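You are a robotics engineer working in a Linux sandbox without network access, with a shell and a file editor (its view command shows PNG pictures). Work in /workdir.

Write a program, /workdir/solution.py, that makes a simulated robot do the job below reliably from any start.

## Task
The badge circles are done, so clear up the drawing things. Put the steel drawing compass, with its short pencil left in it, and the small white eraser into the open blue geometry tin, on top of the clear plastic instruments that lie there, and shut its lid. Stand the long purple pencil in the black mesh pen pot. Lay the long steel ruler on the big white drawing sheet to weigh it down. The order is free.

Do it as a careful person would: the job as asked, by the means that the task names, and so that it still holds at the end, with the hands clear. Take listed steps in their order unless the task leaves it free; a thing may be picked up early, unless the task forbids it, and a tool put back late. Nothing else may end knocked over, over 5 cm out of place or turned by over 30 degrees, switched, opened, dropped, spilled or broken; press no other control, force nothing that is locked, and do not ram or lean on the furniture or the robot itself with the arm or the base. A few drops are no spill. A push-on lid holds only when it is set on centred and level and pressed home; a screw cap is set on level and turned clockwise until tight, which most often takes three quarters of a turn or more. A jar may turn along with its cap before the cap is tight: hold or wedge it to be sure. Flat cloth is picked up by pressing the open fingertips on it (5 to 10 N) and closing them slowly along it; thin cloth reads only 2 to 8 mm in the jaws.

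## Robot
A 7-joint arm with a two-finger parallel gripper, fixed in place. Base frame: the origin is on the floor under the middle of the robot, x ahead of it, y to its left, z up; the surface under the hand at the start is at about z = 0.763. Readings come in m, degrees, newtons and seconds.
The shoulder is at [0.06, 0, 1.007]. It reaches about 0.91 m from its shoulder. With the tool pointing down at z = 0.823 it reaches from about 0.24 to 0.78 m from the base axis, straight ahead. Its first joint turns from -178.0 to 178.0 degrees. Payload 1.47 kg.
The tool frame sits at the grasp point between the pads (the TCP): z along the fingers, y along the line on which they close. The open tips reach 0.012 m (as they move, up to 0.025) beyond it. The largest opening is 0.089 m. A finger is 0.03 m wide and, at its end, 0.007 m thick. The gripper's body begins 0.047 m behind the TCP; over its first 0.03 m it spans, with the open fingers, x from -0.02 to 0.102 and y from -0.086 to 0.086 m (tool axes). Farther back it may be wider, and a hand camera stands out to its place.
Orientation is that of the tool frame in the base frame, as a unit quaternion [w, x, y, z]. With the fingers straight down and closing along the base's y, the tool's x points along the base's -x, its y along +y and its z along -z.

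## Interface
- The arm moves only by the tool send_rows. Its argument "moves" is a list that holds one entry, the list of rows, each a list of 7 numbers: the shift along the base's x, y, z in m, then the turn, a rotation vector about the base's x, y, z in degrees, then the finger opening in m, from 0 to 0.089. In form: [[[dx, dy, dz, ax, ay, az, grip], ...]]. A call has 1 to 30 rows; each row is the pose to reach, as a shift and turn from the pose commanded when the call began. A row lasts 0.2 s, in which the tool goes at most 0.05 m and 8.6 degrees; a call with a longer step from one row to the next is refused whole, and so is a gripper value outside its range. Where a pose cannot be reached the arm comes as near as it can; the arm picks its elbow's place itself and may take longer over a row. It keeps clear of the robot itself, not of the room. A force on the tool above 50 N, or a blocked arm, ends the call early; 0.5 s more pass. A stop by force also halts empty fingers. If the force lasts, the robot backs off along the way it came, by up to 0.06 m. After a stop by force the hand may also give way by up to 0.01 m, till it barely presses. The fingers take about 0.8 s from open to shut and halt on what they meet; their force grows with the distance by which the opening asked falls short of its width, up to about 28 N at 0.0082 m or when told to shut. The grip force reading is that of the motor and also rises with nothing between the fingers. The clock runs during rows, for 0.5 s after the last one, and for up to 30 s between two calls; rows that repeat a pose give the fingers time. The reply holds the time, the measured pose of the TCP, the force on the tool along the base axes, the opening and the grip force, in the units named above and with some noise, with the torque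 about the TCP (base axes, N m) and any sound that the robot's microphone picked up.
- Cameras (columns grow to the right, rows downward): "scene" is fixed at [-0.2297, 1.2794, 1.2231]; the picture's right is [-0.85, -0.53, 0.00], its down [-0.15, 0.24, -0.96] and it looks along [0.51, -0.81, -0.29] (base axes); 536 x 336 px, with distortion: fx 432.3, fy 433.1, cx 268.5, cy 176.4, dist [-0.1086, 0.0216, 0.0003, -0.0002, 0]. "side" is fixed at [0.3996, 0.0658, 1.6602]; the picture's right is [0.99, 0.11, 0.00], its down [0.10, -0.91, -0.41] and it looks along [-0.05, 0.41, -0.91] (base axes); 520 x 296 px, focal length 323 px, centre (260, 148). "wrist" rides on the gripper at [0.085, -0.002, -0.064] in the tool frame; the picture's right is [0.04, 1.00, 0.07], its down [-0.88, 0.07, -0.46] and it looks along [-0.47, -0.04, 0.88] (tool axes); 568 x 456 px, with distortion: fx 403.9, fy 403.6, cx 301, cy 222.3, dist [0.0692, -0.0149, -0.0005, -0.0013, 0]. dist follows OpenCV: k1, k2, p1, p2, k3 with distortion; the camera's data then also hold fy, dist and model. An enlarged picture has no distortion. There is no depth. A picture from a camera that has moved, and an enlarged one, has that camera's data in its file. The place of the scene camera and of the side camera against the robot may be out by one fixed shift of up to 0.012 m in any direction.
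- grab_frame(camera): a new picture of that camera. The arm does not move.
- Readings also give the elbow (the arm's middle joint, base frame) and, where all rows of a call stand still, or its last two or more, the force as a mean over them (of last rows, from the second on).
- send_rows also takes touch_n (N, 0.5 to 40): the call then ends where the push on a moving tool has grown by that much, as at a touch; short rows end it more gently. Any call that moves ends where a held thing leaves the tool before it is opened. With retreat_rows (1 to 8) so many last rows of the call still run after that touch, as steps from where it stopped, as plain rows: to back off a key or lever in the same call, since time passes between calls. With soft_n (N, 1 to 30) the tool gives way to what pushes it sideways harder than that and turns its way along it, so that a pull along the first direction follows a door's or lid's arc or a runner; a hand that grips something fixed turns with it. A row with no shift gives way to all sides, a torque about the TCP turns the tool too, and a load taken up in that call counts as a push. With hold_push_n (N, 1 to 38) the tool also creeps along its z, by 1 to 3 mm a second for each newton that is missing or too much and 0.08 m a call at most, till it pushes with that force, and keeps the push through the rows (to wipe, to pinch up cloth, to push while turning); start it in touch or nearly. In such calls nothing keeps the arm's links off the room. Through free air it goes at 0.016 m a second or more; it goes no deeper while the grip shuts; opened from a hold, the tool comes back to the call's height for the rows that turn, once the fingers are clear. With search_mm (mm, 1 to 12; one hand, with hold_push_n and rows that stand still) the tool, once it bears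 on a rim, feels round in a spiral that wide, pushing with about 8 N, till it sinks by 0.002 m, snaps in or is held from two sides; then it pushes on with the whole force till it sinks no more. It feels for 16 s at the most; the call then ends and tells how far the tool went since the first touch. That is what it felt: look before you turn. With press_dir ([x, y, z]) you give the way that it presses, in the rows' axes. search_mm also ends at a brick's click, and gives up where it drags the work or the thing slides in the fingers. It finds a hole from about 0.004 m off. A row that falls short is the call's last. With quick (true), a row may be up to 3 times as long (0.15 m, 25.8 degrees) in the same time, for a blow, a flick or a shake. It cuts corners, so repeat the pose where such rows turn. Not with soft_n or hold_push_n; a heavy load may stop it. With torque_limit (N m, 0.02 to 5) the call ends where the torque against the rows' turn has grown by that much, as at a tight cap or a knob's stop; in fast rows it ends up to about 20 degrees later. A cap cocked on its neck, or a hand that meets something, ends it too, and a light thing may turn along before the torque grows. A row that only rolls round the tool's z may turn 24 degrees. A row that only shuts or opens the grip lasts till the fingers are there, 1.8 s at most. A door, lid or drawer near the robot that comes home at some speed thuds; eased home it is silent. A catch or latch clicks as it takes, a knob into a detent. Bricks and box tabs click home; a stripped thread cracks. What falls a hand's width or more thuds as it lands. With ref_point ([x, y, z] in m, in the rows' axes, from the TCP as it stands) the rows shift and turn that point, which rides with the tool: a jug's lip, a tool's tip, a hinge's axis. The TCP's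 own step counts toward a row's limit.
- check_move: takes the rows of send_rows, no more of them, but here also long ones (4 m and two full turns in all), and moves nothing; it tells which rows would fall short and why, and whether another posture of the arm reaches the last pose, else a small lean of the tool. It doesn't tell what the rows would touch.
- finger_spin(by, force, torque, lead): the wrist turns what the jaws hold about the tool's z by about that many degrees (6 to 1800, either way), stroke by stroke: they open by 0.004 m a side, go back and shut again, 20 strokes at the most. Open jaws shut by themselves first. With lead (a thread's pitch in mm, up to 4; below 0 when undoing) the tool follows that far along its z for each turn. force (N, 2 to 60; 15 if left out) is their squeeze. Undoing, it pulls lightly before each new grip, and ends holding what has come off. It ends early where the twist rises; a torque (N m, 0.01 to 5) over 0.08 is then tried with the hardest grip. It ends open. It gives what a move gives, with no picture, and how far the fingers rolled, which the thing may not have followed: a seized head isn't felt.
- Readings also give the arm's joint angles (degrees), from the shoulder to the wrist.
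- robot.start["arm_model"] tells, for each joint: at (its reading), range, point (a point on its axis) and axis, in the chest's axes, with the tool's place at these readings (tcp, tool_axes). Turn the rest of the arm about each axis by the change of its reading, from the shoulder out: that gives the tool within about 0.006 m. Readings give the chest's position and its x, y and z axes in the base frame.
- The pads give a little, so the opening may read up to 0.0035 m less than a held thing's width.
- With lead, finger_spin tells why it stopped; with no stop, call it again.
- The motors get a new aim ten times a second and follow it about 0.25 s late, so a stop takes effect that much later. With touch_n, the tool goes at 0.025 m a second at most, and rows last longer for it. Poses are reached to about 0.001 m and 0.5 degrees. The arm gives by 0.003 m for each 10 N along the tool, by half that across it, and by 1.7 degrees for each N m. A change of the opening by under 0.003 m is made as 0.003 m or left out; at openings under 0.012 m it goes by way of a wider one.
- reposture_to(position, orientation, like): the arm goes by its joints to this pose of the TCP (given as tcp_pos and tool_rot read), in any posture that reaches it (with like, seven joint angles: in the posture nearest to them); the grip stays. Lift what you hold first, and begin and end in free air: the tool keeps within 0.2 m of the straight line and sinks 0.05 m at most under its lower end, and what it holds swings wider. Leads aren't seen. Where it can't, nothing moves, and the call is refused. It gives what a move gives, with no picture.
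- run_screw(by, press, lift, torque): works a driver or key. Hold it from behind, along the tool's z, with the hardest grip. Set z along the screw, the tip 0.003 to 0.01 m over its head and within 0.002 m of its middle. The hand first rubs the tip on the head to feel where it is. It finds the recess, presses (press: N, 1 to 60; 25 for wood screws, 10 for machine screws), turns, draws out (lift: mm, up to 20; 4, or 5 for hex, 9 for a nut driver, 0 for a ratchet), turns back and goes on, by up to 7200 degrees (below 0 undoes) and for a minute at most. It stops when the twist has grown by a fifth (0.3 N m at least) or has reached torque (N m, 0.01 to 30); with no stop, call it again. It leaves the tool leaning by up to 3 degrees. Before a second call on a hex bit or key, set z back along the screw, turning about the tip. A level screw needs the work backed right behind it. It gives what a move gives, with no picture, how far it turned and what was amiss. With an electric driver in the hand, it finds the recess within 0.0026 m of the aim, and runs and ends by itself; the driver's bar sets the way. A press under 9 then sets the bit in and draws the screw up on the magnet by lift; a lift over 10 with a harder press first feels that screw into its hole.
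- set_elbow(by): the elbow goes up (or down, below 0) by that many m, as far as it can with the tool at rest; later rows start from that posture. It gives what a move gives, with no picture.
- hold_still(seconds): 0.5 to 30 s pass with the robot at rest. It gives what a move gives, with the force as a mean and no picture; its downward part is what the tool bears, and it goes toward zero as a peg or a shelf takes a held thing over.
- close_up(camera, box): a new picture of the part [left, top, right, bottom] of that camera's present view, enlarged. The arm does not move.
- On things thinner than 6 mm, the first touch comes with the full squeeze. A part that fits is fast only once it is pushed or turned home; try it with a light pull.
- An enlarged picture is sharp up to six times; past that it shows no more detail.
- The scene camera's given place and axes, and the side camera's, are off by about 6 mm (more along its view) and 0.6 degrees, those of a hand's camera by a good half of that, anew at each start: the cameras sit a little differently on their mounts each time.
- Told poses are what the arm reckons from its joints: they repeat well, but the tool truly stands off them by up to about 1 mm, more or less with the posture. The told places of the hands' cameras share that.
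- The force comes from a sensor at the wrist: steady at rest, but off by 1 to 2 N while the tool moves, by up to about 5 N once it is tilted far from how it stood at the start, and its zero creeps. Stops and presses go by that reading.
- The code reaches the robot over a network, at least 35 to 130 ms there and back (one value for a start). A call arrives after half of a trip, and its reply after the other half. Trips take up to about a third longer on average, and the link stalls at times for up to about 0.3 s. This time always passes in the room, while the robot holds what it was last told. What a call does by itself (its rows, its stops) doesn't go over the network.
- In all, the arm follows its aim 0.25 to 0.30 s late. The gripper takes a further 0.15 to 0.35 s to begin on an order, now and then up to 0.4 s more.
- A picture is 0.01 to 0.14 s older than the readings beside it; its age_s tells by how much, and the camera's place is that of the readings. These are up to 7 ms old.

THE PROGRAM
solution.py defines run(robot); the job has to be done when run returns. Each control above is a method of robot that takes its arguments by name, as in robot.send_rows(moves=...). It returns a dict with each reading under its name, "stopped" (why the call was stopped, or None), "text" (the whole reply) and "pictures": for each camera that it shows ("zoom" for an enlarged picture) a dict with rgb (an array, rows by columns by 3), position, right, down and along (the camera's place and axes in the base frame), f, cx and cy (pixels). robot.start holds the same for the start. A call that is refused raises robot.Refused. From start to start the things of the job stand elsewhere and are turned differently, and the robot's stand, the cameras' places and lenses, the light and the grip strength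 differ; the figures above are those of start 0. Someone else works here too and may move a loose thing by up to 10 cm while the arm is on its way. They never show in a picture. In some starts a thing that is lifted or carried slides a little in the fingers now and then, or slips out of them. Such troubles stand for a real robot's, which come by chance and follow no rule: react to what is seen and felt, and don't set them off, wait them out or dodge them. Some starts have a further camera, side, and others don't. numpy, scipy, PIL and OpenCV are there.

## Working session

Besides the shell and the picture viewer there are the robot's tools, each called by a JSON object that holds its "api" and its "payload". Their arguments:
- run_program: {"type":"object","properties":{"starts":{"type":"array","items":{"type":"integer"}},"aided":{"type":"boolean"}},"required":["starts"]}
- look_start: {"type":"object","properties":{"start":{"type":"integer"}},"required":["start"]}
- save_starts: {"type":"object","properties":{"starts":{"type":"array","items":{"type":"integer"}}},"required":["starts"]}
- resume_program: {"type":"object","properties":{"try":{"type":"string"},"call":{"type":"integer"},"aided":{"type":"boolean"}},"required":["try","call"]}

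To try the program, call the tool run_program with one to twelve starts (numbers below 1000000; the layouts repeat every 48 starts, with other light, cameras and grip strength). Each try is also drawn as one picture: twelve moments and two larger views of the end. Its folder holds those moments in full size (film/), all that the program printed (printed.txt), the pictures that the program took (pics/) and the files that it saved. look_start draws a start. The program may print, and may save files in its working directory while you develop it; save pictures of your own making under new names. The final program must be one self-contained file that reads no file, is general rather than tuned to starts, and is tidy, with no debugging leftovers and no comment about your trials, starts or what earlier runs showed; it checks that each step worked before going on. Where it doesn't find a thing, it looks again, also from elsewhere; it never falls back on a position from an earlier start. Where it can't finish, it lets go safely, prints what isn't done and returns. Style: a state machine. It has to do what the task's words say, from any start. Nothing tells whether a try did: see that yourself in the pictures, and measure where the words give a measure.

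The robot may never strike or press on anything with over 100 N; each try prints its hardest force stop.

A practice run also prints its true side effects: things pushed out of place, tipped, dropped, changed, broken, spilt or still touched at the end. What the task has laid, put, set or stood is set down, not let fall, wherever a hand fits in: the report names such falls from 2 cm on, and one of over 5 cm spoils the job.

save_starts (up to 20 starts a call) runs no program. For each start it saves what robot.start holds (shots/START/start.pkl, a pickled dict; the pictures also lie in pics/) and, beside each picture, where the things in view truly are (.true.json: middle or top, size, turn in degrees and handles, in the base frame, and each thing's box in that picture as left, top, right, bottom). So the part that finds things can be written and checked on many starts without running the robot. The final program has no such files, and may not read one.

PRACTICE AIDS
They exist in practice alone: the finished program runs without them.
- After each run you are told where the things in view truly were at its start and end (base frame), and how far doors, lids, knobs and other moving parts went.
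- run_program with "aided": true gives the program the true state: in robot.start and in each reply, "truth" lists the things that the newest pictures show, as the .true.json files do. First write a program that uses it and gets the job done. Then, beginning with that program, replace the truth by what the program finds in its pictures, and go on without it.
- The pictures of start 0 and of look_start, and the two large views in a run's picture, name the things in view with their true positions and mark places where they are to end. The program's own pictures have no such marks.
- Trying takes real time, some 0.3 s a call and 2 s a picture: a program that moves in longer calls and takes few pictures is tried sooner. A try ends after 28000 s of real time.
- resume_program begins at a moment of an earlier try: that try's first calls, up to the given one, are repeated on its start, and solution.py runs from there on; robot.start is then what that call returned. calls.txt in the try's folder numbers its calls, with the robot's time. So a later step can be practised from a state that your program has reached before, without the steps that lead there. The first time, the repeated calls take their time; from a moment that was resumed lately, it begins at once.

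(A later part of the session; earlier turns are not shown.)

```bash
cd /workdir; cat src/a_base.py src/b_vision.py
```

```text
"""Clears up the drawing things on the desk.

The compass and the eraser go into the geometry tin and its lid is shut, the
long pencil is stood in the pen pot, and the steel ruler is laid on the sheet.
Things are found with the wrist camera, heights by touch.
Lengths are in metres and angles in degrees, in the base frame.
"""
import heapq
from collections import Counter, namedtuple
from contextlib import suppress
from itertools import combinations, product, takewhile

import cv2
import numpy as np
from scipy.ndimage import distance_transform_edt, map_coordinates, maximum_filter1d
from scipy.optimize import minimize
from scipy.spatial.transform import Rotation

UP = np.array([0.0, 0.0, 1.0])
SHOULDER = np.array([0.06, 0.0, 0.0])   # foot of the arm's first axis
ROUGH_DESK_Z = 0.763                    # only until the desk has been measured
CAMERA = (0.085, 0.0, -0.064)           # about where it sits in the tool frame
FINGER_HALF_WIDTH = 0.015
WIDE_OPEN = 0.089
STRAIGHT_ELBOW = 23                     # reading of the fourth joint with the arm stretched
EMPTY = 0.00015                         # shut fingers read less than this

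TIN_LENGTH, TIN_WIDTH, TIN_HEIGHT = 0.190, 0.088, 0.022
POT_RADIUS, POT_HEIGHT = 0.040, 0.098
RULER_LENGTH, RULER_WIDTH = 0.318, 0.026
SHEET_LENGTH, SHEET_WIDTH = 0.297, 0.210
PENCIL_LENGTH = 0.165


# ------------------------------------------------------------------ geometry

def unit(v):
    return np.asarray(v, float) / np.linalg.norm(v)


def flat(v):
    return np.array([v[0], v[1], 0.0])


def at_height(p, z):
    return np.array([p[0], p[1], z])


def cos(angle):
    return np.cos(np.radians(angle))


def sin(angle):
    return np.sin(np.radians(angle))


def heading(angle):
    return np.array([cos(angle), sin(angle), 0.0])


def bearing(v):
    return float(np.degrees(np.arctan2(v[1], v[0])))


def azimuth(p):
    return bearing(p - SHOULDER)


def distance(a, b):
    """Distance in the plane of the desk, for points or arrays of points."""
    return np.linalg.norm(np.subtract(a, b)[..., :2], axis=-1)


def wrap(angle):
    return (angle + 180.0) % 360.0 - 180.0


def turn(axis, angle):
    return cv2.Rodrigues(unit(axis) * np.radians(angle))[0]


def tool(yaw, pitch=0.0):
    """Fingers down and the camera towards yaw; pitch swings the tips that way."""
    x = heading(yaw)
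    return np.column_stack([x, np.cross(x, UP), -UP]) @ turn([0, 1, 0], pitch)


def wrist_twist(yaw, point):
    """How far the wrist is twisted over a point with the camera towards yaw."""
    return abs(wrap(yaw - azimuth(point)))


def outward_first(yaws, point):
    return sorted(yaws, key=lambda yaw: wrist_twist(yaw, point))


def tip_reach(opening):
    """How far the fingertips reach past the TCP; their links swing on an arc."""
    return np.sqrt(0.055 ** 2 - (opening / 2 - 0.009) ** 2) - 0.030


def lattice(xs, ys, zs):
    return np.array(list(product(xs, ys, zs)), float)


def slab(length, width):
    """Signed distance from a rectangle."""
    return lambda x, y: np.maximum(np.abs(x) - length / 2, np.abs(y) - width / 2)


class Place:
    """Where a thing lies on the desk and, if it was seen, how well its shape fitted."""

    def __init__(self, at, yaw, shape=None, score=0.0, seen=1.0):
        self.at, self.yaw = np.asarray(at, float), yaw
        self.shape, self.score, self.seen = shape, score, seen
        self.along, self.across = heading(yaw), heading(yaw + 90)
        self.axes = np.array([self.along, self.across, UP])

    def world(self, points):
        return self.at + np.asarray(points, float) @ self.axes

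    def local(self, points):
        return (np.asarray(points, float) - self.at) @ self.axes.T

    def outside(self, points, length, width):
        """How far the points lie outside a rectangle at this place; below zero within it."""
        return slab(length, width)(*np.moveaxis(self.local(points), -1, 0)[:2])

    def body(self):
        """Points just inside the thing's outline."""
        layer = self.shape.layers[0]
        return self.world(layer.points[layer.weights > 0])


class Pose(namedtuple("Pose", "tcp axes")):
    """A pose of the tool; the columns of axes are its x, y and z."""

    def world(self, points):
        return self.tcp + np.asarray(points, float) @ self.axes.T

    def local(self, points):
        return (np.asarray(points, float) - self.tcp) @ self.axes

    def shifted(self, shift):
        return Pose(self.tcp + shift, self.axes)

    def raised(self, height):
        return self.shifted(UP * height)

    def turned(self, centre, axis, angle):
        rotation = turn(axis, angle)
        return Pose(centre + rotation @ (self.tcp - centre), rotation @ self.axes)

    def carried(self, start, goal):
        """The pose that goes along with a thing from one place to another."""
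        return self.turned(start.at, UP, goal.yaw - start.yaw).shifted(goal.at - start.at)


def pose_with(tool_point, point, axes):
    """The pose with these axes that puts a point of the tool at a point of the room."""
    return Pose(point - axes @ np.asarray(tool_point, float), axes)


class Setback(Exception):
    """A step did not go as it should."""


class Stuck(Setback):
    """The arm stopped short of a pose although it met nothing."""


class Moved(Setback):
    """A thing is no longer where it was seen."""


# -------------------------------------------------------------------- vision

def ramp(value, low, high):
    return np.clip((value - low) / (high - low), 0.0, 1.0).astype(np.float32)


def blur(image, sigma):
    return cv2.GaussianBlur(image, (0, 0), sigma)


class Optics:
    """What has been measured of the wrist camera and of the desk under it."""

    def __init__(self):
        self.shift = np.zeros(3)    # error of the camera's place, in its own axes
        self.twist = np.zeros(3)    # error of its axes, as a rotation vector
        self.white = np.ones(3, np.float32)
        self.desk_z = ROUGH_DESK_Z


class View:
    """A picture of the wrist camera, with its geometry and its colour cues."""

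    def __init__(self, picture, optics, pose, opening):
        self.rgb, self.optics = picture["rgb"], optics
        self.told_place = np.array(picture["position"], float)
        self.told_axes = np.array([picture[k] for k in ("right", "down", "along")], float)
        self.focal = np.array([picture["f"], picture.get("fy", picture["f"])])
        self.centre = np.array([picture["cx"], picture["cy"]])
        self.dist = np.array(picture.get("dist", np.zeros(5)), float)
        self.valid = np.ones(self.rgb.shape[:2], np.float32)
        self.valid[:4] = 0
        self._cues = self._cues_white = None
        gap, tip = opening / 2, tip_reach(opening)
        pad = lattice((-0.018, 0.018), (gap - 0.004, gap + 0.016), (tip - 0.04, tip + 0.004))
        link = lattice((-0.02, 0.02), (gap - 0.004, gap + 0.045), (tip - 0.06, tip - 0.028))
        for part, side in product((pad, link), (-1, 1)):
            self.valid[self.silhouette(pose.world(part * [1, side, 1]))] = 0

    def camera(self):
        axes = cv2.Rodrigues(self.optics.twist)[0] @ self.told_axes
        return self.told_place + self.optics.shift @ self.told_axes, axes

    def project(self, points):
        place, axes = self.camera()
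        local = (points - place) @ axes.T
        xy = np.clip(local[..., :2] / np.maximum(local[..., 2:], 1e-3), -1.1, 1.1)
        x, y = xy[..., 0], xy[..., 1]
        k1, k2, p1, p2, k3 = self.dist
        r2 = x * x + y * y
        gain = 1 + r2 * (k1 + r2 * (k2 + r2 * k3))
        bent = np.stack([x * gain + 2 * p1 * x * y + p2 * (r2 + 2 * x * x),
                         y * gain + 2 * p2 * x * y + p1 * (r2 + 2 * y * y)], axis=-1)
        return bent * self.focal + self.centre

    def on_desk(self, pixels):
        """The points of the desk's plane that these pixels show."""
        place, axes = self.camera()
        bent = ((pixels - self.centre) / self.focal).reshape(-1, 1, 2)
        xy = cv2.undistortPoints(bent, np.eye(3), self.dist).reshape(-1, 2)
        rays = np.column_stack([xy, np.ones(len(xy))]) @ axes
        return place + rays * (self.optics.desk_z - place[2]) / rays[:, 2:]

    def silhouette(self, points):
        mask = np.zeros(self.valid.shape, np.uint8)
        hull = cv2.convexHull(np.round(self.project(points) * 8).astype(np.int32))
        return cv2.fillConvexPoly(mask, hull, 1, shift=3) > 0

    def plan(self, image, grid):
        """The image redrawn on a grid of points."""
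        return cv2.remap(image, self.project(grid).astype(np.float32), None, cv2.INTER_LINEAR)

    def cue(self, name):
        """Two channels: +1 where the cue holds, -1 where not, 0 where unseen; and what is seen."""
        if self._cues_white is not self.optics.white:
            self._cues_white = self.optics.white
            self._cues = {key: np.dstack([blur(2 * value - 1, 0.8) * self.valid, self.valid])
                          for key, value in self._colour_cues().items()}
        return self._cues[name]

    def mark_changes(self, tin, earlier, tin_then):
        """Within the shiny tin, only what is new since an earlier view counts as a thing."""
        pixels = np.indices(self.valid.shape)[::-1].reshape(2, -1).T
        then = tin_then.world(tin.local(self.on_desk(pixels))).reshape(self.rgb.shape)
        new, old = (np.log(blur(rgb.astype(np.float32), 0.8) + 15)
                    for rgb in (self.rgb, earlier.plan(earlier.rgb, then)))
        within = self.silhouette(tin.world(lattice((-1, 1), (-1, 1), (0, 1))
                                           * [TIN_LENGTH / 2, TIN_WIDTH / 2, TIN_HEIGHT]))
        shading = cv2.medianBlur(np.clip(128 + 100 * (new - old), 0, 255).astype(np.uint8), 51)
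        new -= (shading - 127.5) / 100
        lighter, darker = new - cv2.dilate(old, None), cv2.erode(old, None) - new
        change = np.maximum(ramp(lighter, 0.01, 0.09), ramp(darker, 0.18, 0.35)).max(axis=2)
        change = cv2.morphologyEx(change, cv2.MORPH_CLOSE, np.ones((3, 3), np.uint8))
        for name in ("thing", "bright"):
            self.cue(name)[within, 0] = ((2 * change - 1) * self.valid)[within]

    def _colour_cues(self):
        pixels_per_m = self.focal[0] / max(self.told_place[2] - self.optics.desk_z, 0.15)
        rgb = blur(self.rgb.astype(np.float32), 0.7)
        burnt = ramp(rgb.min(axis=2, keepdims=True), 225, 250)
        red, green, blue = np.moveaxis(rgb / (self.optics.white * (1 - burnt) + burnt), 2, 0)
        light = (red + green + blue) / 3 + 6
        redness = (red - (green + blue) / 2) / light

        # Glare pales the wood, so redness counts against that of the wood nearby.
        span, wide = (np.ones((int(size * pixels_per_m) | 1,) * 2, np.uint8)
                      for size in (0.045, 0.11))
        usual = np.maximum(cv2.morphologyEx(blur(redness, 2), cv2.MORPH_CLOSE, span),
                           cv2.morphologyEx(blur(redness, 2), cv2.MORPH_CLOSE, wide) * 0.75)
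        not_wood = ramp(redness / np.clip(usual, 0.22, 0.6), 0.8, 0.3)
        wood = (1 - not_wood) * self.valid + 1e-4
        wood_red = blur(red * wood, 25) / blur(wood, 25)

        # On broad grey ground, such as paper or tin, a thing shows by its shade.
        broad = cv2.morphologyEx(cv2.medianBlur(not_wood, 5), cv2.MORPH_OPEN, span)
        ground = cv2.medianBlur(self.rgb, int(0.08 * pixels_per_m) | 1)
        odd = ramp(np.abs(np.log((rgb + 6) / (ground + 6.0))).max(axis=2), 0.05, 0.15)
        purple = np.minimum(ramp((blue - green) / light, 0.14, 0.28),
                            ramp((red - green) / light, -0.04, 0.02))

        # Steel is paler than the wood, the tin and most of what shows beyond the desk's edge.
        paler = cv2.morphologyEx(np.log(np.minimum(1.3 * red, blue) + 25), cv2.MORPH_TOPHAT, span)
        paler = ramp(paler, 0.15, np.maximum(0.7 * cv2.dilate(paler, span), 0.3))

        # The white print on the tin's lid counts as part of its blue paint.
        paint = ramp(np.minimum(blue - red, 2.5 * (green - red)) / light, 0.2, 0.45)
        return {"not_wood": not_wood,
                "steel": paler * ramp(redness, 0.4, 0.2),
                "thing": not_wood * np.maximum.reduce([ramp(broad, 0.7, 0.4), odd, purple]),
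                "red": ramp(redness, 0.1, 0.7),
                "bright": ramp(green / wood_red, 0.6, 0.9),
                "black": not_wood * ramp(red / wood_red, 1.15, 0.85) * ramp(redness, -0.3, -0.15),
                "blue": cv2.morphologyEx(paint, cv2.MORPH_CLOSE, np.ones((13, 13), np.uint8)),
                "purple": purple}


def desk_grid(middle, half, step):
    offsets = np.arange(-half, half + step / 2, step)
    x, y = np.meshgrid(offsets, offsets)
    return middle + np.stack([x, y, np.zeros_like(x)], axis=-1)


def mosaic(views, cue, grid):
    """A cue on a grid of points, averaged over the views, and which of the points are seen."""
    total, count = np.moveaxis(sum(view.plan(view.cue(cue), grid) for view in views), 2, 0)
    return total / np.maximum(count, 1), np.minimum(count, 1)


def match_grain(first, second):
    """Pairs of pixels at which two views show the same spot of the desk's grain."""
    step, half, reach = 0.001, 24, 46
    middle = at_height((first.told_place + second.told_place) / 2, first.optics.desk_z)
    grid = desk_grid(middle, 0.32, step)
    plans, usable = [], np.zeros(grid.shape[:2], bool)
    usable[reach:-reach, reach:-reach] = True
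    for view in (first, second):
        grey = view.plan(np.log(view.rgb.astype(np.float32).mean(axis=2) + 10), grid)
        plans.append(np.clip(blur(grey, 1.2) - blur(grey, 4), -0.06, 0.06))
        nearby = cv2.blur(view.plan(view.cue("not_wood"), grid), (2 * half + 11,) * 2)
        usable &= (nearby[..., 0] < -0.8) & (nearby[..., 1] > 0.999)
    here, there = [], []
    for row, col in np.argwhere(usable[::half, ::half]) * half:
        patch = plans[0][row - half:row + half + 1, col - half:col + half + 1]
        window = plans[1][row - reach:row + reach + 1, col - reach:col + reach + 1]
        likeness = cv2.matchTemplate(window, patch, cv2.TM_CCOEFF_NORMED)
        peak = np.maximum(likeness - 0.8 * likeness.max(), 0)
        if likeness.max() > 0.5 and np.count_nonzero(peak) < 25:
            dy, dx = (np.indices(peak.shape) * peak).sum(axis=(1, 2)) / peak.sum() - reach + half
            here.append(grid[row, col])
            there.append(grid[row, col] + [dx * step, dy * step, 0])
    return (first.project(np.reshape(here, (-1, 3))),
            second.project(np.reshape(there, (-1, 3))))


def calibrate(optics, views, height_doubt):
    """Corrects the camera's mount and the desk's height so that the views agree."""
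    pairs = [(i, j, *match_grain(views[i], views[j]))
             for i, j in combinations(range(len(views)), 2)]
    pairs = [pair for pair in pairs if len(pair[2])]
    if not pairs:
        return
    rough_z, noise = optics.desk_z, 0.0005
    doubt = np.array([0.003, 0.003, 0.005, 0.006, 0.006, 0.006, height_doubt]
                     + [0.0003] * 2 * len(views))

    def gaps(x):
        error = x * doubt
        optics.shift, optics.twist, optics.desk_z = error[:3], error[3:6], rough_z + error[6]
        arm = error[7:].reshape(-1, 2)
        return np.concatenate([(views[i].on_desk(here) - views[j].on_desk(there))[:, :2]
                               + arm[i] - arm[j] for i, j, here, there in pairs]) / noise

    x, nudges = np.zeros(len(doubt)), np.eye(len(doubt))
    for tolerance in (16, 8, 4, 2, 1, 1):
        gap = gaps(x)
        slopes = np.array([(gaps(x + 0.1 * nudge) - gap).ravel() / 0.1 for nudge in nudges])
        weighted = slopes / np.repeat(1 + (gap ** 2).sum(axis=1) / tolerance ** 2, 2)
        x -= np.linalg.solve(weighted @ slopes.T + nudges, weighted @ gap.ravel() + x)
    gaps(x)


Layer = namedtuple("Layer", "cue points weights")
Shape = namedtuple("Shape", "layers period")    # period: the turn after which it looks the same


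def rods(*parts):
    """Signed distance from round-ended rods, each (x0, y0, x1, y1, radius) in mm."""
    def gap(x, y):
        gaps = []
        for x0, y0, x1, y1, radius in np.array(parts) / 1000:
            dx, dy = x1 - x0, y1 - y0
            t = np.clip(((x - x0) * dx + (y - y0) * dy) / (dx * dx + dy * dy + 1e-12), 0, 1)
            gaps.append(np.hypot(x - x0 - t * dx, y - y0 - t * dy) - radius)
        return np.min(gaps, axis=0)
    return gap


def outline(cue, gap, height, band=0.004, inside=1.0, outside=-1.0, where=None):
    """Points on both sides of an outline, weighted by what the cue should be there."""
    grid = desk_grid(UP * height, 0.18, 0.0007).reshape(-1, 3)
    if where:
        grid = grid[where(grid[:, 0], grid[:, 1])]
    gaps = gap(grid[:, 0], grid[:, 1])
    points, weights = [], []
    for weight, chosen in ((inside, (gaps < 0) & (gaps > -band)),
                           (outside, (gaps > 0.0007) & (gaps < band + 0.0007))):
        if weight:
            some = np.random.default_rng(0).permutation(grid[chosen])[:900]
            points.append(some)
            weights.append(np.full(len(some), weight / len(some)))
    return Layer(cue, np.concatenate(points), np.concatenate(weights))


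def compass_shape(side):
    """The compass from its pivot, points towards +x and its short pencil on that side of y."""
    gap = rods((-21, 0, -8, 0, 2.5), (-1, 0, 1, 0, 8), (0, 0, 80, -16.5, 1.9),
               (0, 0, 70, 14.3, 2.1), (22, 24.3, 76, 20.4, 3.8), (69, 29, 75, 29, 3))
    return Shape([outline("thing", lambda x, y: gap(x, side * y), 0.006)], 360)


def ruler_shape(cue):
    gap = slab(RULER_LENGTH, RULER_WIDTH)
    ends = outline(cue, gap, 0.001, 0.006, 0.25, -0.25, lambda x, y: np.abs(y) < 0.006)
    return Shape([outline(cue, gap, 0.001), ends], 180)


def pot_rim(x, y):
    return np.abs(np.hypot(x, y) - POT_RADIUS + 0.0015) - 0.0018


def pot_floor(x, y):
    return np.hypot(x, y) - POT_RADIUS + 0.001


def raised_lid(x, y):
    return slab(TIN_LENGTH, 0.006)(x, y - 0.049)


COMPASSES = [compass_shape(-1), compass_shape(1)]
ERASER = Shape([outline("thing", slab(0.040, 0.020), 0.009, band=0.006),
                outline("thing", slab(0.040, 0.020), 0.009, 0.006, 0.5, -0.5,
                        lambda x, y: np.abs(y) < 0.004),
                outline("bright", slab(0.040, 0.020), 0.009, 0.006, 0.6, -0.6)], 180)
PENCIL = Shape([outline("purple", slab(PENCIL_LENGTH - 0.016, 0.0075), 0.004)], 180)
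RULER, RULER_ON_PAPER = ruler_shape("steel"), ruler_shape("thing")
RULER_PIECE = Shape([outline("thing", slab(RULER_LENGTH, RULER_WIDTH), 0.001,
                             where=lambda x, y: np.abs(x) < 0.06)], 180)
SHEET = Shape([outline("not_wood", slab(SHEET_LENGTH, SHEET_WIDTH), 0.0, 0.008),
               outline("bright", slab(SHEET_LENGTH, SHEET_WIDTH), 0.0, 0.1, 0.5, 0)], 180)
POT = Shape([outline("not_wood", pot_rim, POT_HEIGHT, 0.003,
                     where=lambda x, y: np.hypot(x, y) > POT_RADIUS - 0.003),
             outline("not_wood", pot_floor, 0.006, 0.006, 0.6, -0.6),
             outline("black", pot_floor, 0.006, 0.04, 0.7, 0)], 0)
# The tin's hinge runs along its +y side.
TIN = Shape([outline("not_wood", slab(TIN_LENGTH, TIN_WIDTH), TIN_HEIGHT,
                     where=lambda x, y: y < 0.03),
             outline("blue", slab(TIN_LENGTH, TIN_WIDTH), TIN_HEIGHT, 0.03, -0.3, 0,
                     lambda x, y: y < 0.02),
             outline("blue", raised_lid, 0.05, inside=0.3, outside=0),
             outline("bright", raised_lid, 0.05, inside=-0.4, outside=0)], 360)
SHUT_TIN = Shape([outline("blue", slab(TIN_LENGTH + 0.003, TIN_WIDTH + 0.003),
                          TIN_HEIGHT + 0.002)], 180)


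def fit(views, guess):
    """The best place for a shape close to a guess."""
    layers = guess.shape.layers
    whole = sum(np.abs(layer.weights).sum() for layer in layers)

    def moved(x):
        place = Place(guess.at + flat(x) * 0.003, guess.yaw + 2 * x[2], guess.shape, seen=0.0)
        for layer in layers:
            cue, seen = mosaic(views, layer.cue, place.world(layer.points[None]))
            place.score += cue[0] @ layer.weights / whole
            place.seen += seen[0] @ np.abs(layer.weights) / whole
        return place

    options = {"initial_simplex": np.vstack([np.zeros(3), np.eye(3)]), "xatol": 0.04, "fatol": 1e-3}
    return moved(minimize(lambda x: -moved(x).score, np.zeros(3), method="Nelder-Mead",
                          options=options).x)


def search(views, shape, middle, radius, where):
    """The best place for a shape within a radius of a point, at any turn."""
    size = max(np.hypot(*layer.points[:, :2].T).max() for layer in shape.layers)
    step = 0.002 if size < 0.1 else 0.003
    half = int(size / step) + 2
    grid = desk_grid(middle, radius + size, step)
    plans = [mosaic(views, cue, grid + UP * points[0, 2])[0] for cue, points, _ in shape.layers]
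    allowed = (distance(grid, middle) <= radius) & where(grid)
    guesses = []
    for yaw in np.arange(0, max(shape.period, 1), min(10, np.degrees(2.2 * step / size))):
        score = np.zeros(allowed.shape, np.float32)
        for layer, plan in zip(shape.layers, plans):
            cells = np.round(Place(np.zeros(3), yaw).world(layer.points) / step).astype(int) + half
            kernel = np.zeros((2 * half + 1,) * 2, np.float32)
            np.add.at(kernel, (cells[:, 1], cells[:, 0]), layer.weights)
            score += cv2.filter2D(plan, -1, kernel, borderType=cv2.BORDER_CONSTANT)
        _, top, _, (col, row) = cv2.minMaxLoc(score, allowed.astype(np.uint8))
        guesses.append(Place(grid[row, col], yaw, shape, top))
    guesses.sort(key=lambda place: -place.score)
    return best_of(fit(views, guess) for guess in guesses[:3])


def best_of(places):
    return max(places, key=lambda place: place.score)


def lid_point(tin, angle, out, proud=0.0, along=0.0):
    """A point of the lid at an opening angle: out from the hinge and proud of its outside."""
    return tin.world([along, TIN_WIDTH / 2 + 0.001 - out * cos(angle) + proud * sin(angle),
                      TIN_HEIGHT + out * sin(angle) + proud * cos(angle)])


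def lid_angle(view, tin):
    """The opening angle at which the lid best covers what is blue."""
    def cover(angle):
        corners = lattice((0, TIN_WIDTH + 0.003), (-0.007, 0.002),
                          (-TIN_LENGTH / 2, TIN_LENGTH / 2))
        return blue[view.silhouette(np.array([lid_point(tin, angle, *c) for c in corners]))].sum()

    blue = view.cue("blue")[..., 0]
    return max(range(0, 121), key=cover)


def rim_hides_pencil(view, pot):
    """Whether the pot's rim, seen from the side, passes in front of the pencil."""
    offsets, heights = np.arange(-0.02, 0.02, 0.0005), POT_HEIGHT + np.arange(-0.009, 0.004, 0.001)
    wall = Place(pot.at, bearing(view.told_place - pot.at))
    rim = wall.world(lattice([POT_RADIUS], offsets, heights)).reshape(len(offsets), -1, 3)
    return view.plan(view.cue("purple"), rim)[..., 0].max(axis=0).min() < -0.5


def lengthwise_misfit(view, ruler, edge):
    """Over what length of the desk the ruler is missing from its place or shows past its ends."""
    offsets = np.arange(-0.2, 0.2, 0.001)
    line = ruler.world(lattice(offsets, [0], [0.001]))[None]
    not_wood, steel = (mosaic([view], cue, line)[0] for cue in ("not_wood", "steel"))
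    wrong = np.where(np.abs(offsets) < RULER_LENGTH / 2, np.maximum(not_wood, steel) < -0.5,
                     np.minimum(not_wood, steel) > 0.5)
    return 0.001 * np.count_nonzero(wrong & (edge.local(line)[..., 0] > 0))


def paper_colour(views, sheet):
    """The camera's colour cast, as the least burnt part of the white sheet shows it."""
    grid = desk_grid(sheet.at, 0.075, 0.002)
    paper = np.concatenate([view.plan(view.rgb, grid)[view.plan(view.valid, grid) > 0.99]
                            for view in views])
    colour = np.percentile(paper, 25, axis=0) + 1 if len(paper) else np.ones(3)
    return (colour / colour.mean()).astype(np.float32)


def desk_edge(views, desk_z):
    """The desk's near edge: the line at which the wood begins."""
    depths, offsets = np.arange(0.1, 0.55, 0.001), np.arange(-0.6, 0.6, 0.01)
    cells = lattice(depths, offsets, [0]).reshape(len(depths), -1, 3)

    def sharpest_step(yaw):
        cue, seen = mosaic(views, "red", Place(UP * desk_z, yaw).world(cells))
        red = (cue + seen) / 2
        # Any wood in a broad band on the robot's side of a line counts against it.
        before = maximum_filter1d(red, 61, axis=0, origin=30)[:-8]
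        rise = ((red[8:] - before) * seen[8:] * seen[:-8] - ramp(before, 0.5, 0.9)).mean(axis=1)
        return Place(UP * desk_z + heading(yaw) * depths[rise.argmax() + 4], yaw, score=rise.max())

    ahead = bearing(sum(view.told_place for view in views))
    rough = best_of(map(sharpest_step, ahead + np.arange(-75, 76, 1.5)))
    return best_of(map(sharpest_step, rough.yaw + np.arange(-1.2, 1.3, 0.2)))


class Room:
    """A map of the desk that tells how far a point is from anything but bare wood."""

    STEP = 0.003

    def __init__(self, views, edge, ruler=None):
        """A ruler, if given, is left out of the map, as is the air before the edge."""
        self.grid = desk_grid(edge.at, 0.75, self.STEP)
        taken = np.all([mosaic([view], "not_wood", self.grid)[0] >= 0 for view in views], axis=0)
        taken &= edge.local(self.grid)[..., 0] > 0.005
        if ruler:
            taken &= ruler.outside(self.grid, RULER_LENGTH, RULER_WIDTH) > 0.005
        self.gaps = distance_transform_edt(~taken) * self.STEP

    def around(self, points):
        cells = (points - self.grid[0, 0])[..., 1::-1] / self.STEP
        return map_coordinates(self.gaps, np.moveaxis(cells, -1, 0), order=1)
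```

```bash
cd /workdir; cat src/c_arm.py src/d_desk.py
```

```text
# ----------------------------------------------------------------------- arm

def hand_points(opening):
    """Points on the outside of the hand, in the tool frame: tips, links, camera, box and body."""
    gap = opening / 2
    return np.vstack([
        lattice((-0.015, 0.015), (-gap - 0.007, gap + 0.007), [tip_reach(opening)]),
        lattice((-0.02, 0.02), (-gap - 0.046, -gap - 0.02, gap + 0.02, gap + 0.046), [-0.035]),
        lattice((0.06, 0.105), (-0.045, 0, 0.045), (-0.047, -0.09)),
        lattice([-0.055], (-0.04, 0, 0.04), (-0.075, -0.115)),
        lattice((-0.045, 0.045), (-0.045, 0.045), (-0.16, -0.2, -0.24))])


def swing(*poses):
    """A route through the poses, round the first axis and with the wrist off its stop."""
    def polar(pose):
        angle = azimuth(pose.tcp)
        attitude = Rotation.from_matrix(turn(UP, -angle) @ pose.axes @ tool(0).T)
        return np.array([angle, distance(pose.tcp, SHOULDER), pose.tcp[2],
                         *attitude.as_euler("XYZ", degrees=True)])

    def pose_of(angle, radius, z, *attitude):
        rotation = Rotation.from_euler("XYZ", attitude, degrees=True).as_matrix()
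        return Pose(SHOULDER + heading(angle) * radius + UP * z,
                    turn(UP, angle) @ rotation @ tool(0))

    route = []
    for start, goal in zip(poses, poses[1:]):
        first, last = polar(start), polar(goal)
        count = max(np.linalg.norm(goal.tcp - start.tcp) / 0.025, np.abs(last - first).max() / 6)
        route += [pose_of(*values) for values in np.linspace(first, last, int(count) + 2)]
    return route


def between(start, goal):
    """The shift and the turn, as a rotation vector, that lead from one pose to another."""
    spin = Rotation.from_matrix(goal.axes @ start.axes.T).as_rotvec(degrees=True)
    return goal.tcp - start.tcp, spin


class Arm:
    """Moves the tool through poses and keeps the newest readings."""

    def __init__(self, robot):
        self.robot, self.grip = robot, WIDE_OPEN
        self.felt_slip = self.heard_click = False
        self._note(robot.start)

    def _note(self, reply):
        axes = Rotation.from_quat(np.roll(reply["tool_rot"], -1)).as_matrix()
        self.pose = Pose(np.array(reply["tcp_pos"], float), axes)
        self.opening, self.force = reply["grip_width"], np.array(reply["force"], float)
        self.joints = list(reply["joint angles"])
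        self.stopped = reply.get("stopped") or ""
        self.felt_slip |= "left the tool" in self.stopped
        self.heard_click |= "click" in reply.get("text", "")

    def _row(self, pose):
        return [float(value) for value in (*np.concatenate(between(self.pose, pose)), self.grip)]

    def _send(self, poses, step, **stops):
        path = [self.pose]
        for goal in poses:
            start = path[-1]
            shift, spin = between(start, goal)
            count = int(max(np.linalg.norm(shift) / step, np.linalg.norm(spin) / 6.5)) + 1
            path += [Pose(start.tcp + shift * part,
                          Rotation.from_rotvec(spin * part, degrees=True).as_matrix() @ start.axes)
                     for part in np.arange(1, count + 1) / count]
        for first in range(1, len(path), 30):
            if not self.is_at(path[first - 1], 0.008, 2):
                return
            rows = [self._row(pose) for pose in path[first:first + 30]]
            self._note(self.robot.send_rows(moves=[rows], **stops))
            if self.stopped:
                return

    def is_at(self, pose, slack, angle_slack):
        shift, spin = between(self.pose, pose)
        return np.linalg.norm(shift) < slack and np.linalg.norm(spin) < angle_slack

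    def gets_to(self, *poses, step=0.04, **stops):
        """Goes through the poses in straight lines, a step in each row; tells if it arrives."""
        self._send(poses, step, **stops)
        return not self.stopped and self.is_at(poses[-1], 0.008, 4)

    def move(self, *poses, **how):
        if self.gets_to(*poses, **how):
            return
        if self.stopped:
            raise Setback(f"the arm was {self.stopped}")
        raise Stuck("a pose is out of reach")

    def feel_down(self, depth, force, step=0.001):
        """Lowers the tool slowly until it pushes with that force; tells whether it does."""
        self._send([self.pose.raised(-depth)], step, touch_n=force)
        return "force" in self.stopped

    def rise(self, height, step=0.01):
        self._send([self.pose.raised(height)], step)

        self.grip = opening
        self._send([self.pose], 1)

    def reaches(self, *poses):
        """Whether the arm can swing to the first pose and go on, without being stretched."""
        route = swing(self.pose, poses[0])[5::8]
        for pose in poses:
            spare = 0.012 if distance(pose.tcp, SHOULDER) > 0.55 else 0.0
            route.append(pose.shifted(heading(azimuth(pose.tcp)) * spare))
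        return "would fall short" not in self.robot.check_move(moves=[list(map(self._row, route))])

    def straighten(self, pose):
        """If the arm is twisted or its elbow has sunk, goes to the pose in a plain posture."""
        if abs(self.joints[2]) + abs(self.joints[4]) > 20 or self.joints[3] < STRAIGHT_ELBOW:
            quaternion = np.roll(Rotation.from_matrix(pose.axes).as_quat(), 1)
            with suppress(self.robot.Refused):
                self._note(self.robot.reposture_to(
                    position=pose.tcp.tolist(), orientation=quaternion.tolist(),
                    like=[azimuth(pose.tcp), 0, 0, 100, 0, 60, 0]))

    def picture(self):
        self._send([self.pose] * 2, 1)
        return self.robot.grab_frame(camera="wrist")["pictures"]["wrist"]


# ---------------------------------------------------------------------- desk

# A fit has to reach near_score close to where the thing was last, far_score elsewhere, and
# glimpse_score in the part that the camera sees from close by.
# To measure a thing, the camera looks down from look_height on its point aim.
Thing = namedtuple("Thing", "shapes near_score far_score glimpse_score look_height aim",
                   defaults=[(0, 0, 0)])
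THINGS = {"tin": Thing([TIN, SHUT_TIN], 0.54, 0.58, 0.6, 0.36, (0, -0.045, 0)),
          "pot": Thing([POT], 0.36, 0.42, None, 0.36),
          "compass": Thing(COMPASSES, 0.45, 0.55, 0.35, 0.28, (0.035, 0, 0)),
          "eraser": Thing([ERASER], 0.65, 0.8, 0.35, 0.28),
          "pencil": Thing([PENCIL], 0.5, 0.6, 0.5, 0.30),
          "ruler": Thing([RULER, RULER_ON_PAPER], 0.45, 0.5, 0.35, 0.42),
          "sheet": Thing([SHEET], 0.6, 0.6, 0.7, 0.44)}


class Desk:
    """What is known of the desk and the things on it, and the looking that finds it out."""

    def __init__(self, arm):
        self.arm, self.optics = arm, Optics()
        self.places = {}
        self.missed_at = {}             # places at which things seemed to be gone
        self.scooped_at = []            # points at which the hand has tried to take the ruler
        self.lid = 0                    # opening angle of the tin's lid
        self.load = np.empty((0, 3))    # points of what the hand holds, in the tool frame
        self.view, self.overview = None, []
        # The near edge, with its x into the desk. Until it is seen, the hand shows that way.
        self.edge = Place(SHOULDER, azimuth(arm.pose.tcp))

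    @property
    def z(self):
        return self.optics.desk_z

    def heights(self, points, margin):
        """How high things stand within a margin around each of the points."""
        heights = np.zeros(len(points))
        if "tin" in self.places:
            x, y, _ = self.places["tin"].local(points).T
            heights[slab(TIN_LENGTH, TIN_WIDTH)(x, y) < margin] = TIN_HEIGHT
            lean = -TIN_WIDTH * cos(self.lid)
            lid = slab(TIN_LENGTH, abs(lean) + 0.01)(x, y - (TIN_WIDTH + lean) / 2)
            heights[lid < margin] = TIN_HEIGHT + (TIN_WIDTH + 0.01) * sin(self.lid)
        for name, radius, top in (("pot", POT_RADIUS, POT_HEIGHT),
                                  ("pencil's top", 0.026, PENCIL_LENGTH)):
            if name in self.places:
                near = distance(points, self.places[name].at) < radius + margin
                heights = np.maximum(heights, near * (top + 0.005))
        return heights

    def is_clear(self, poses, opening):
        """Whether the hand above its fingers keeps off the tall things in these poses."""
        points = np.vstack([pose.world(hand_points(opening)[4:]) for pose in poses])
        heights = self.heights(points, 0.012)
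        return np.all((heights == 0) | (points[:, 2] > self.z + heights))

    def lifts(self, route):
        """How far each pose has to be raised for the hand and its load to pass over things."""
        body = np.vstack([hand_points(max(self.arm.opening, self.arm.grip)), self.load])
        points = np.vstack([pose.world(body) for pose in route])
        heights = self.heights(points, 0.03)
        lacking = self.z + heights + np.where(heights > 0, 0.033, 0.018) - points[:, 2]
        return maximum_filter1d(lacking.reshape(len(route), -1).max(axis=1, initial=0.0), 3)

    def travel(self, *poses):
        """Takes the hand and its load through the poses, over whatever stands in the way."""
        route = swing(self.arm.pose, *poses)
        self.arm.move(*map(Pose.raised, route, self.lifts(route)), poses[-1])

    def carry_low(self, goal):
        """Takes the ruler to a pose, between the tall things rather than over them.

        Its free end is held up on the way, as it may sag in the jaws."""
        direct = [pose.turned(pose.tcp, np.cross(pose.axes[:, 0], UP), 11)
                  for pose in swing(self.arm.pose, goal)]
        bends = direct[len(direct) // 5], direct[-len(direct) // 6]
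        ways = [[pose.turned(pose.tcp, UP, angle).shifted(self.edge.across * aside)
                 for pose in bends] + direct[-1:]
                for aside, angle in product(np.linspace(-0.16, 0.16, 9), (0, 20, -20, 40, -40))]
        ways.sort(key=lambda way: np.sum(self.lifts(swing(self.arm.pose, *way)) + 0.004))
        self.travel(*next((way for way in ways if self.arm.reaches(*way)), [goal.raised(0.05)]))
        self.arm.move(goal, step=0.01)

    def look(self):
        self.view = View(self.arm.picture(), self.optics, self.arm.pose, self.arm.opening)
        return self.view

    def look_at(self, point, height, swivel=0.0):
        """Looks down on a point, or obliquely at it where the arm cannot get over it."""
        angle, radius = azimuth(point), distance(point, SHOULDER) - 0.03
        stand = np.clip(radius, 0.40, 0.74)
        axes = tool(angle + swivel, 28 + bearing([height, radius - stand]))
        goal = pose_with(CAMERA, SHOULDER + heading(angle) * stand + UP * (self.z + height), axes)
        if not len(self.load):
            self.arm.grip = WIDE_OPEN
        self._straighten_if_high(goal)
        self.travel(goal)
        self._straighten_if_high(goal)
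        return self.look()

    def _straighten_if_high(self, goal):
        if not len(self.load) and min(goal.tcp[2], self.arm.pose.tcp[2]) > self.z + 0.225:
            self.arm.straighten(goal)

    def sweep(self, radius, angles):
        """Takes a new overview from high above, at these angles from the way into the desk."""
        self.overview = [self.look_at(SHOULDER + heading(self.edge.yaw + angle) * radius, 0.55)
                         for angle in angles]

    def holds(self, points):
        """Which of the points lie on the part of the desk that is within reach."""
        return (self.edge.local(points)[..., 0] > 0) & (distance(points, SHOULDER) < 0.9)

    def off_sheet(self, points):
        return self.places["sheet"].outside(points, SHEET_LENGTH, SHEET_WIDTH)

    def off_tin(self, points):
        return self.places["tin"].outside(points, TIN_LENGTH, TIN_WIDTH)

    def spot_in_overview(self, name, avoid=SHOULDER):
        """The likeliest place of a thing on the desk, away from a point to avoid."""
        middle = at_height(np.mean([view.told_place for view in self.overview], axis=0), self.z)
        return best_of(search(self.overview, shape, middle, 0.55,
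                              lambda grid: self.holds(grid) & (distance(grid, avoid) > 0.1))
                       for shape in THINGS[name].shapes)

    def _guesses(self, name):
        """Where to look for a thing, and the score it needs there."""
        thing = THINGS[name]
        if name in self.places:
            yield self.places[name], thing.near_score
        else:
            yield self.spot_in_overview(name), thing.far_score
        for radius, angles in ((0.62, (35, 10, -15, -40)), (0.46, (-50, -20, 15, 50))):
            self.sweep(radius, angles)
            likeliest = self.spot_in_overview(name)
            yield likeliest, thing.far_score
            yield self.spot_in_overview(name, avoid=likeliest.at), thing.far_score

    def locate(self, name):
        """Finds a thing and measures its place from close above."""
        thing = THINGS[name]
        for guess, needed in self._guesses(name):
            aside = np.zeros(3)
            for side in (1, -1, 1):
                inward = self.edge.along * max(0.1 - self.edge.local(guess.at)[0], 0)
                self.look_at(guess.world(thing.aim) + inward + aside, thing.look_height)
                place = self.seek(name, guess.at, 0.13)
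                if place.score > 0.7 * needed and distance(place.at, guess.at) > 0.04:
                    guess, aside = place, np.zeros(3)
                elif place.score > needed:
                    self.note(name, place, self.view)
                    return self.places[name]
                else:
                    aside = heading(azimuth(guess.at) + 90 * side) * 0.06
        raise Setback(f"the {name} is not to be seen")

    def seek(self, name, point, radius):
        """The likeliest place of a thing near a point, in the newest view."""
        return best_of(search([self.view], shape, at_height(point, self.z), radius, self.holds)
                       for shape in THINGS[name].shapes)

    def note(self, name, place, view):
        if name == "tin":
            self.lid = 0 if place.shape is SHUT_TIN else lid_angle(view, place)
        # A shut tin does not show its hinge, which is on the side where it was before.
        if place.shape is SHUT_TIN and place.along @ self.places.get(name, place).along < 0:
            place = Place(place.at, place.yaw + 180, SHUT_TIN, place.score)
        self.places[name] = place

    def confirm(self, name):
        """Makes sure, from where the hand is, that a thing on the desk has not been moved."""
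        known = self.places[name]
        if name != "tin" and self.off_tin(known.body()).min() < 0:
            return
        place = fit([self.look()], known)
        along, across, _ = np.abs(known.local(place.at))
        is_faint = place.score < THINGS[name].glimpse_score * place.seen
        is_slid = name == "ruler" and lengthwise_misfit(self.view, known, self.edge) > 0.02
        if is_faint or is_slid or along > 0.015 or across > 0.005:
            self.miss(name)

    def miss(self, name):
        """Reports a thing as moved, unless it seemed so before and was found there again."""
        before, self.missed_at[name] = self.missed_at.get(name), self.places[name]
        if not before or distance(before.at, self.places[name].at) > 0.005:
            raise Moved(f"the {name} is no longer where it was")

    def bare_spot(self):
        """The middle of the widest patch of bare desk within easy reach."""
        room = Room(self.overview, self.edge)
        gaps = np.minimum(room.gaps, self.edge.local(room.grid)[..., 0] - 0.04)
        best = np.argmax(gaps * (np.abs(distance(room.grid, SHOULDER) - 0.54) < 0.09))
        return at_height(room.grid.reshape(-1, 3)[best], self.z)

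    def survey(self):
        """Finds the tall things, the desk's height and edge, and the errors of the camera."""
        for radius, angles in ((0.45, (-15, 15)), (0.58, (43, 17, -9, -35))):
            self.sweep(radius, angles)
            self.edge = desk_edge(self.overview, self.z)
        self.optics.white = paper_colour(self.overview, self.spot_in_overview("sheet"))
        calibrate(self.optics, self.overview, 0.01)
        for name in ("tin", "pot"):
            place = self.spot_in_overview(name)
            self.note(name, place, min(self.overview,
                                       key=lambda view: distance(view.told_place, place.at)))
        spot = self.bare_spot()
        low_views = [self.look_at(spot, 0.26, swivel) for swivel in (70, -70)]
        calibrate(self.optics, self.overview + low_views, 0.01)

        self.arm.grip = 0.02
        self.travel(pose_with((0, 0, tip_reach(0.02)), at_height(spot, self.z + 0.03),
                              tool(azimuth(spot))))
        if not self.arm.feel_down(0.06, 3, step=0.0015):
            raise Setback("the fingers did not meet the desk")
        self.optics.desk_z = self.arm.pose.tcp[2] - tip_reach(self.arm.opening) - 0.0005
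        self.arm.rise(0.04)
        calibrate(self.optics, self.overview + low_views, 0.0001)
        self.edge = desk_edge(self.overview, self.z)


# --------------------------------------------------------------------- ruler

JUT_DEPTH = 0.032       # how far inside the edge the ruler's middle stays when its end juts out
SCOOP_PITCH, SCOOP_OPENING = 32, 0.045


class Scoop:
    """How the hand takes the ruler by the end that juts over the desk's edge."""

    def __init__(self, edge, ruler, spare=0.0):
        """With spare, the hand's route takes that much more room than it needs."""
        outward = ruler.yaw + 180 * (ruler.along @ edge.along > 0)
        self.ruler = ruler = Place(ruler.at, outward, RULER)
        slant, square = ruler.across @ edge.along, max(-ruler.along @ edge.along, 0.01)
        to_air = (edge.local(ruler.at)[0] + 0.024 * abs(slant) + 0.007) / square
        self.reach, self.side = max(to_air + FINGER_HALF_WIDTH, 0.075), -1 if slant > 0 else 1
        grip = self.pose(ruler, SCOOP_PITCH, 0.023).raised(-0.007)
        beside = grip.shifted(self.side * ruler.across * (0.045 + spare) - UP * spare / 3)
        self.route = [self.pose(ruler).raised(0.045), beside.raised(0.05), beside, grip]
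        self.wrist_room = distance(grip.world([0, 0, -0.25]), SHOULDER) - 0.15 - spare

    def pose(self, ruler, pitch=80, depth=0.028):
        """The pose with the jaws on the ruler's faces and its far edge at depth past the TCP."""
        z = -self.side * ruler.across * cos(pitch) - UP * sin(pitch)
        axes = np.column_stack([-ruler.along, np.cross(ruler.along, z), z])
        far_edge = ruler.world([self.reach, -self.side * RULER_WIDTH / 2, 0])
        return pose_with((0, 0, depth), far_edge, axes)

    def is_possible(self, desk):
        tries = sum(distance(point, self.ruler.at) < 0.02 for point in desk.scooped_at)
        return (self.reach < 0.13 and self.wrist_room > 0 and tries < 2
                and desk.is_clear(self.route, SCOOP_OPENING) and desk.arm.reaches(*self.route))


def slide_tolls(desk, ruler, middles, yaws):
    """How unwelcome the ruler is at each yaw and middle: near things, or awkward for the hand."""
    room, pot = Room(desk.overview + [desk.view], desk.edge, ruler), desk.places["pot"].at
    spine = np.linspace(-0.5, 0.5, 31) * (RULER_LENGTH - 0.012)
    spines = np.array([middles[..., None, :] + np.outer(spine, heading(yaw)) for yaw in yaws])
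    gaps = np.minimum(room.around(spines), desk.off_sheet(spines)).min(axis=3) - RULER_WIDTH / 2
    rams = np.minimum(distance(spines, pot) - POT_RADIUS, desk.off_tin(spines)).min(axis=3) < 0.01
    awkward = np.abs(distance(middles, SHOULDER) - 0.46) > 0.24
    return (1 + 10 * ramp(gaps, 0.02, 0.004) + 200 * ramp(gaps, 0.004, -0.012) + 1000 * rams
            + 50 * ramp(distance(middles, pot), 0.14, 0.08) + 200 * awkward)


def slides(desk, ruler):
    """Ways to slide the ruler past other things until it juts over the edge, easiest first.

    Yields each way, a list of places, with its effort."""
    cell, twist = 0.01, 15
    depths, offsets = JUT_DEPTH + cell * np.arange(45), cell * np.arange(-60, 61)
    middles = desk.edge.world(lattice(depths, offsets, [0])).reshape(len(depths), -1, 3)
    yaws = desk.edge.yaw + np.arange(0, 180, twist)
    toll = slide_tolls(desk, ruler, middles, yaws)
    turning_toll = 20 * ramp(distance(middles, desk.places["pot"].at), 0.19, 0.14)

    def place_of(node):
        return Place(middles[node[1:]], yaws[node[0]], RULER)

    nearest = distance(middles, ruler.at).argmin()
    first = (round((ruler.yaw - yaws[0]) / twist) % len(yaws), *divmod(int(nearest), len(offsets)))
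    yaws[first[0]] = ruler.yaw
    moves = [(0, i, j, np.hypot(i, j)) for i, j in product((-1, 0, 1), repeat=2) if i or j]
    moves += [(-1, 0, 0, 6), (1, 0, 0, 6)]
    queue, came_from = [(0.0, first, first)], {}
    while queue:
        effort, node, before = heapq.heappop(queue)
        if node in came_from:
            continue
        came_from[node] = before
        if node[1] == 0 and node[2] % 3 == 0 and 0.6 < abs(cos(node[0] * twist)) < 0.9:
            way = [node]
            while way[-1] != first:
                way.append(came_from[way[-1]])
            yield [ruler] + [place_of(step) for step in reversed(way)], effort
        for k, i, j, length in moves:
            after = ((node[0] + k) % len(yaws), node[1] + i, node[2] + j)
            if 0 <= after[1] < len(depths) and 0 <= after[2] < len(offsets):
                price = max(toll[node], toll[after]) + abs(k) * turning_toll[after[1:]]
                heapq.heappush(queue, (effort + length * price, after, node))


def useful_slides(desk, ruler):
    """Ways to places where the ruler can be taken, first the easy ones that leave some leeway."""
    def cost(option):
        (way, effort), leeway = option
        cramped = max(0.06 - Scoop(desk.edge, way[-1]).wrist_room, 0)
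        return effort + 500 * cramped - 400 * leeway

    for (way, _), leeway in sorted(product(slides(desk, ruler), (1, 0.3)), key=cost):
        ends = (Place(way[-1].at, way[-1].yaw + error * leeway) for error in (-6, 6))
        if all(Scoop(desk.edge, end, spare=0.015 * leeway).is_possible(desk) for end in ends):
            yield way


def least_turn(start, goal):
    """The angle that takes the ruler from one place to another, either end first."""
    return wrap(2 * (goal.yaw - start.yaw)) / 2


def blind_stretch(desk, way):
    """As much of a way as needs no new look, even if the ruler makes only half of its turn."""
    def is_safe(place):
        angle = least_turn(way[0], place)
        lagging = Place(place.at, way[0].yaw + angle / 2, RULER).body()
        is_free = not desk.heights(lagging, 0).any() and desk.off_sheet(lagging).min() > 0
        return abs(angle) < (80 if is_free else 25)

    return list(takewhile(is_safe, way))


def legs(desk, way):
    """Where to press on the ruler and how much of its way to lead it, the most useful first.

    Pressed off its middle it cannot be turned, but that keeps the hand away from tall things
    and the load off the sheet or the tin, which would come along."""
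    def is_firm(point):
        return desk.edge.local(point)[0] > 0.01 and desk.off_sheet(point) > RULER_WIDTH / 2

    ruler, body, way = way[0], way[0].body(), blind_stretch(desk, way)
    parts = [way[:3 + int(share * len(way))] for share in (1, 0.7, 0.4, 0.2)]
    straight = list(takewhile(lambda place: place.yaw == ruler.yaw, way[:10]))
    offsets = [0, 0.09, -0.09, 0.135, -0.135]
    propped = body[np.minimum(desk.off_sheet(body), desk.off_tin(body)) < 0]
    if len(propped):
        offsets.sort(key=lambda offset: -distance(ruler.world([offset, 0, 0]), propped).min())
    for aside, offset in product((0, 0.013, -0.013), offsets):
        spot = [offset, aside, 0]
        for part in [straight] if any(spot) else parts:
            leg = list(takewhile(lambda place: is_firm(place.world(spot)), part))
            if len(leg) >= min(3, len(way)):
                yield ruler.world(spot), leg


def presses(point, yaw):
    """Poses of shut fingers that stand on a point: upright, or slanting where it is far off."""
    if distance(point, SHOULDER) < 0.69:
        yaws = [yaw + angle for angle in np.arange(0, 360, 22.5) if angle % 180]
        for yaw in outward_first(yaws, point):
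            yield pose_with((0, 0, tip_reach(0)), point, tool(yaw))
    if distance(point, SHOULDER) > 0.64:
        for pitch in (22, 38):
            yield pose_with((-FINGER_HALF_WIDTH, 0, tip_reach(0)), point,
                            tool(azimuth(point), pitch))


def walk(press, way, inward):
    """Poses of fingers that press on the ruler and lead it along a way.

    A ruler under the fingers turns only about one of its ends, so each turn is made
    half about one end and half about the other, and a little too far, as the ruler lags."""
    poses = [press]
    for start, goal in zip(way, way[1:]):
        angle = 1.12 * least_turn(start, goal)
        bulge = start.across * np.copysign(0.23 * sin(angle / 2), start.across @ inward)
        halfway = Place((start.at + goal.at) / 2 + bulge, start.yaw + angle / 2)
        poses += [poses[-1].carried(start, step)
                  for step in (halfway, Place(goal.at, start.yaw + angle))]
    return poses
```

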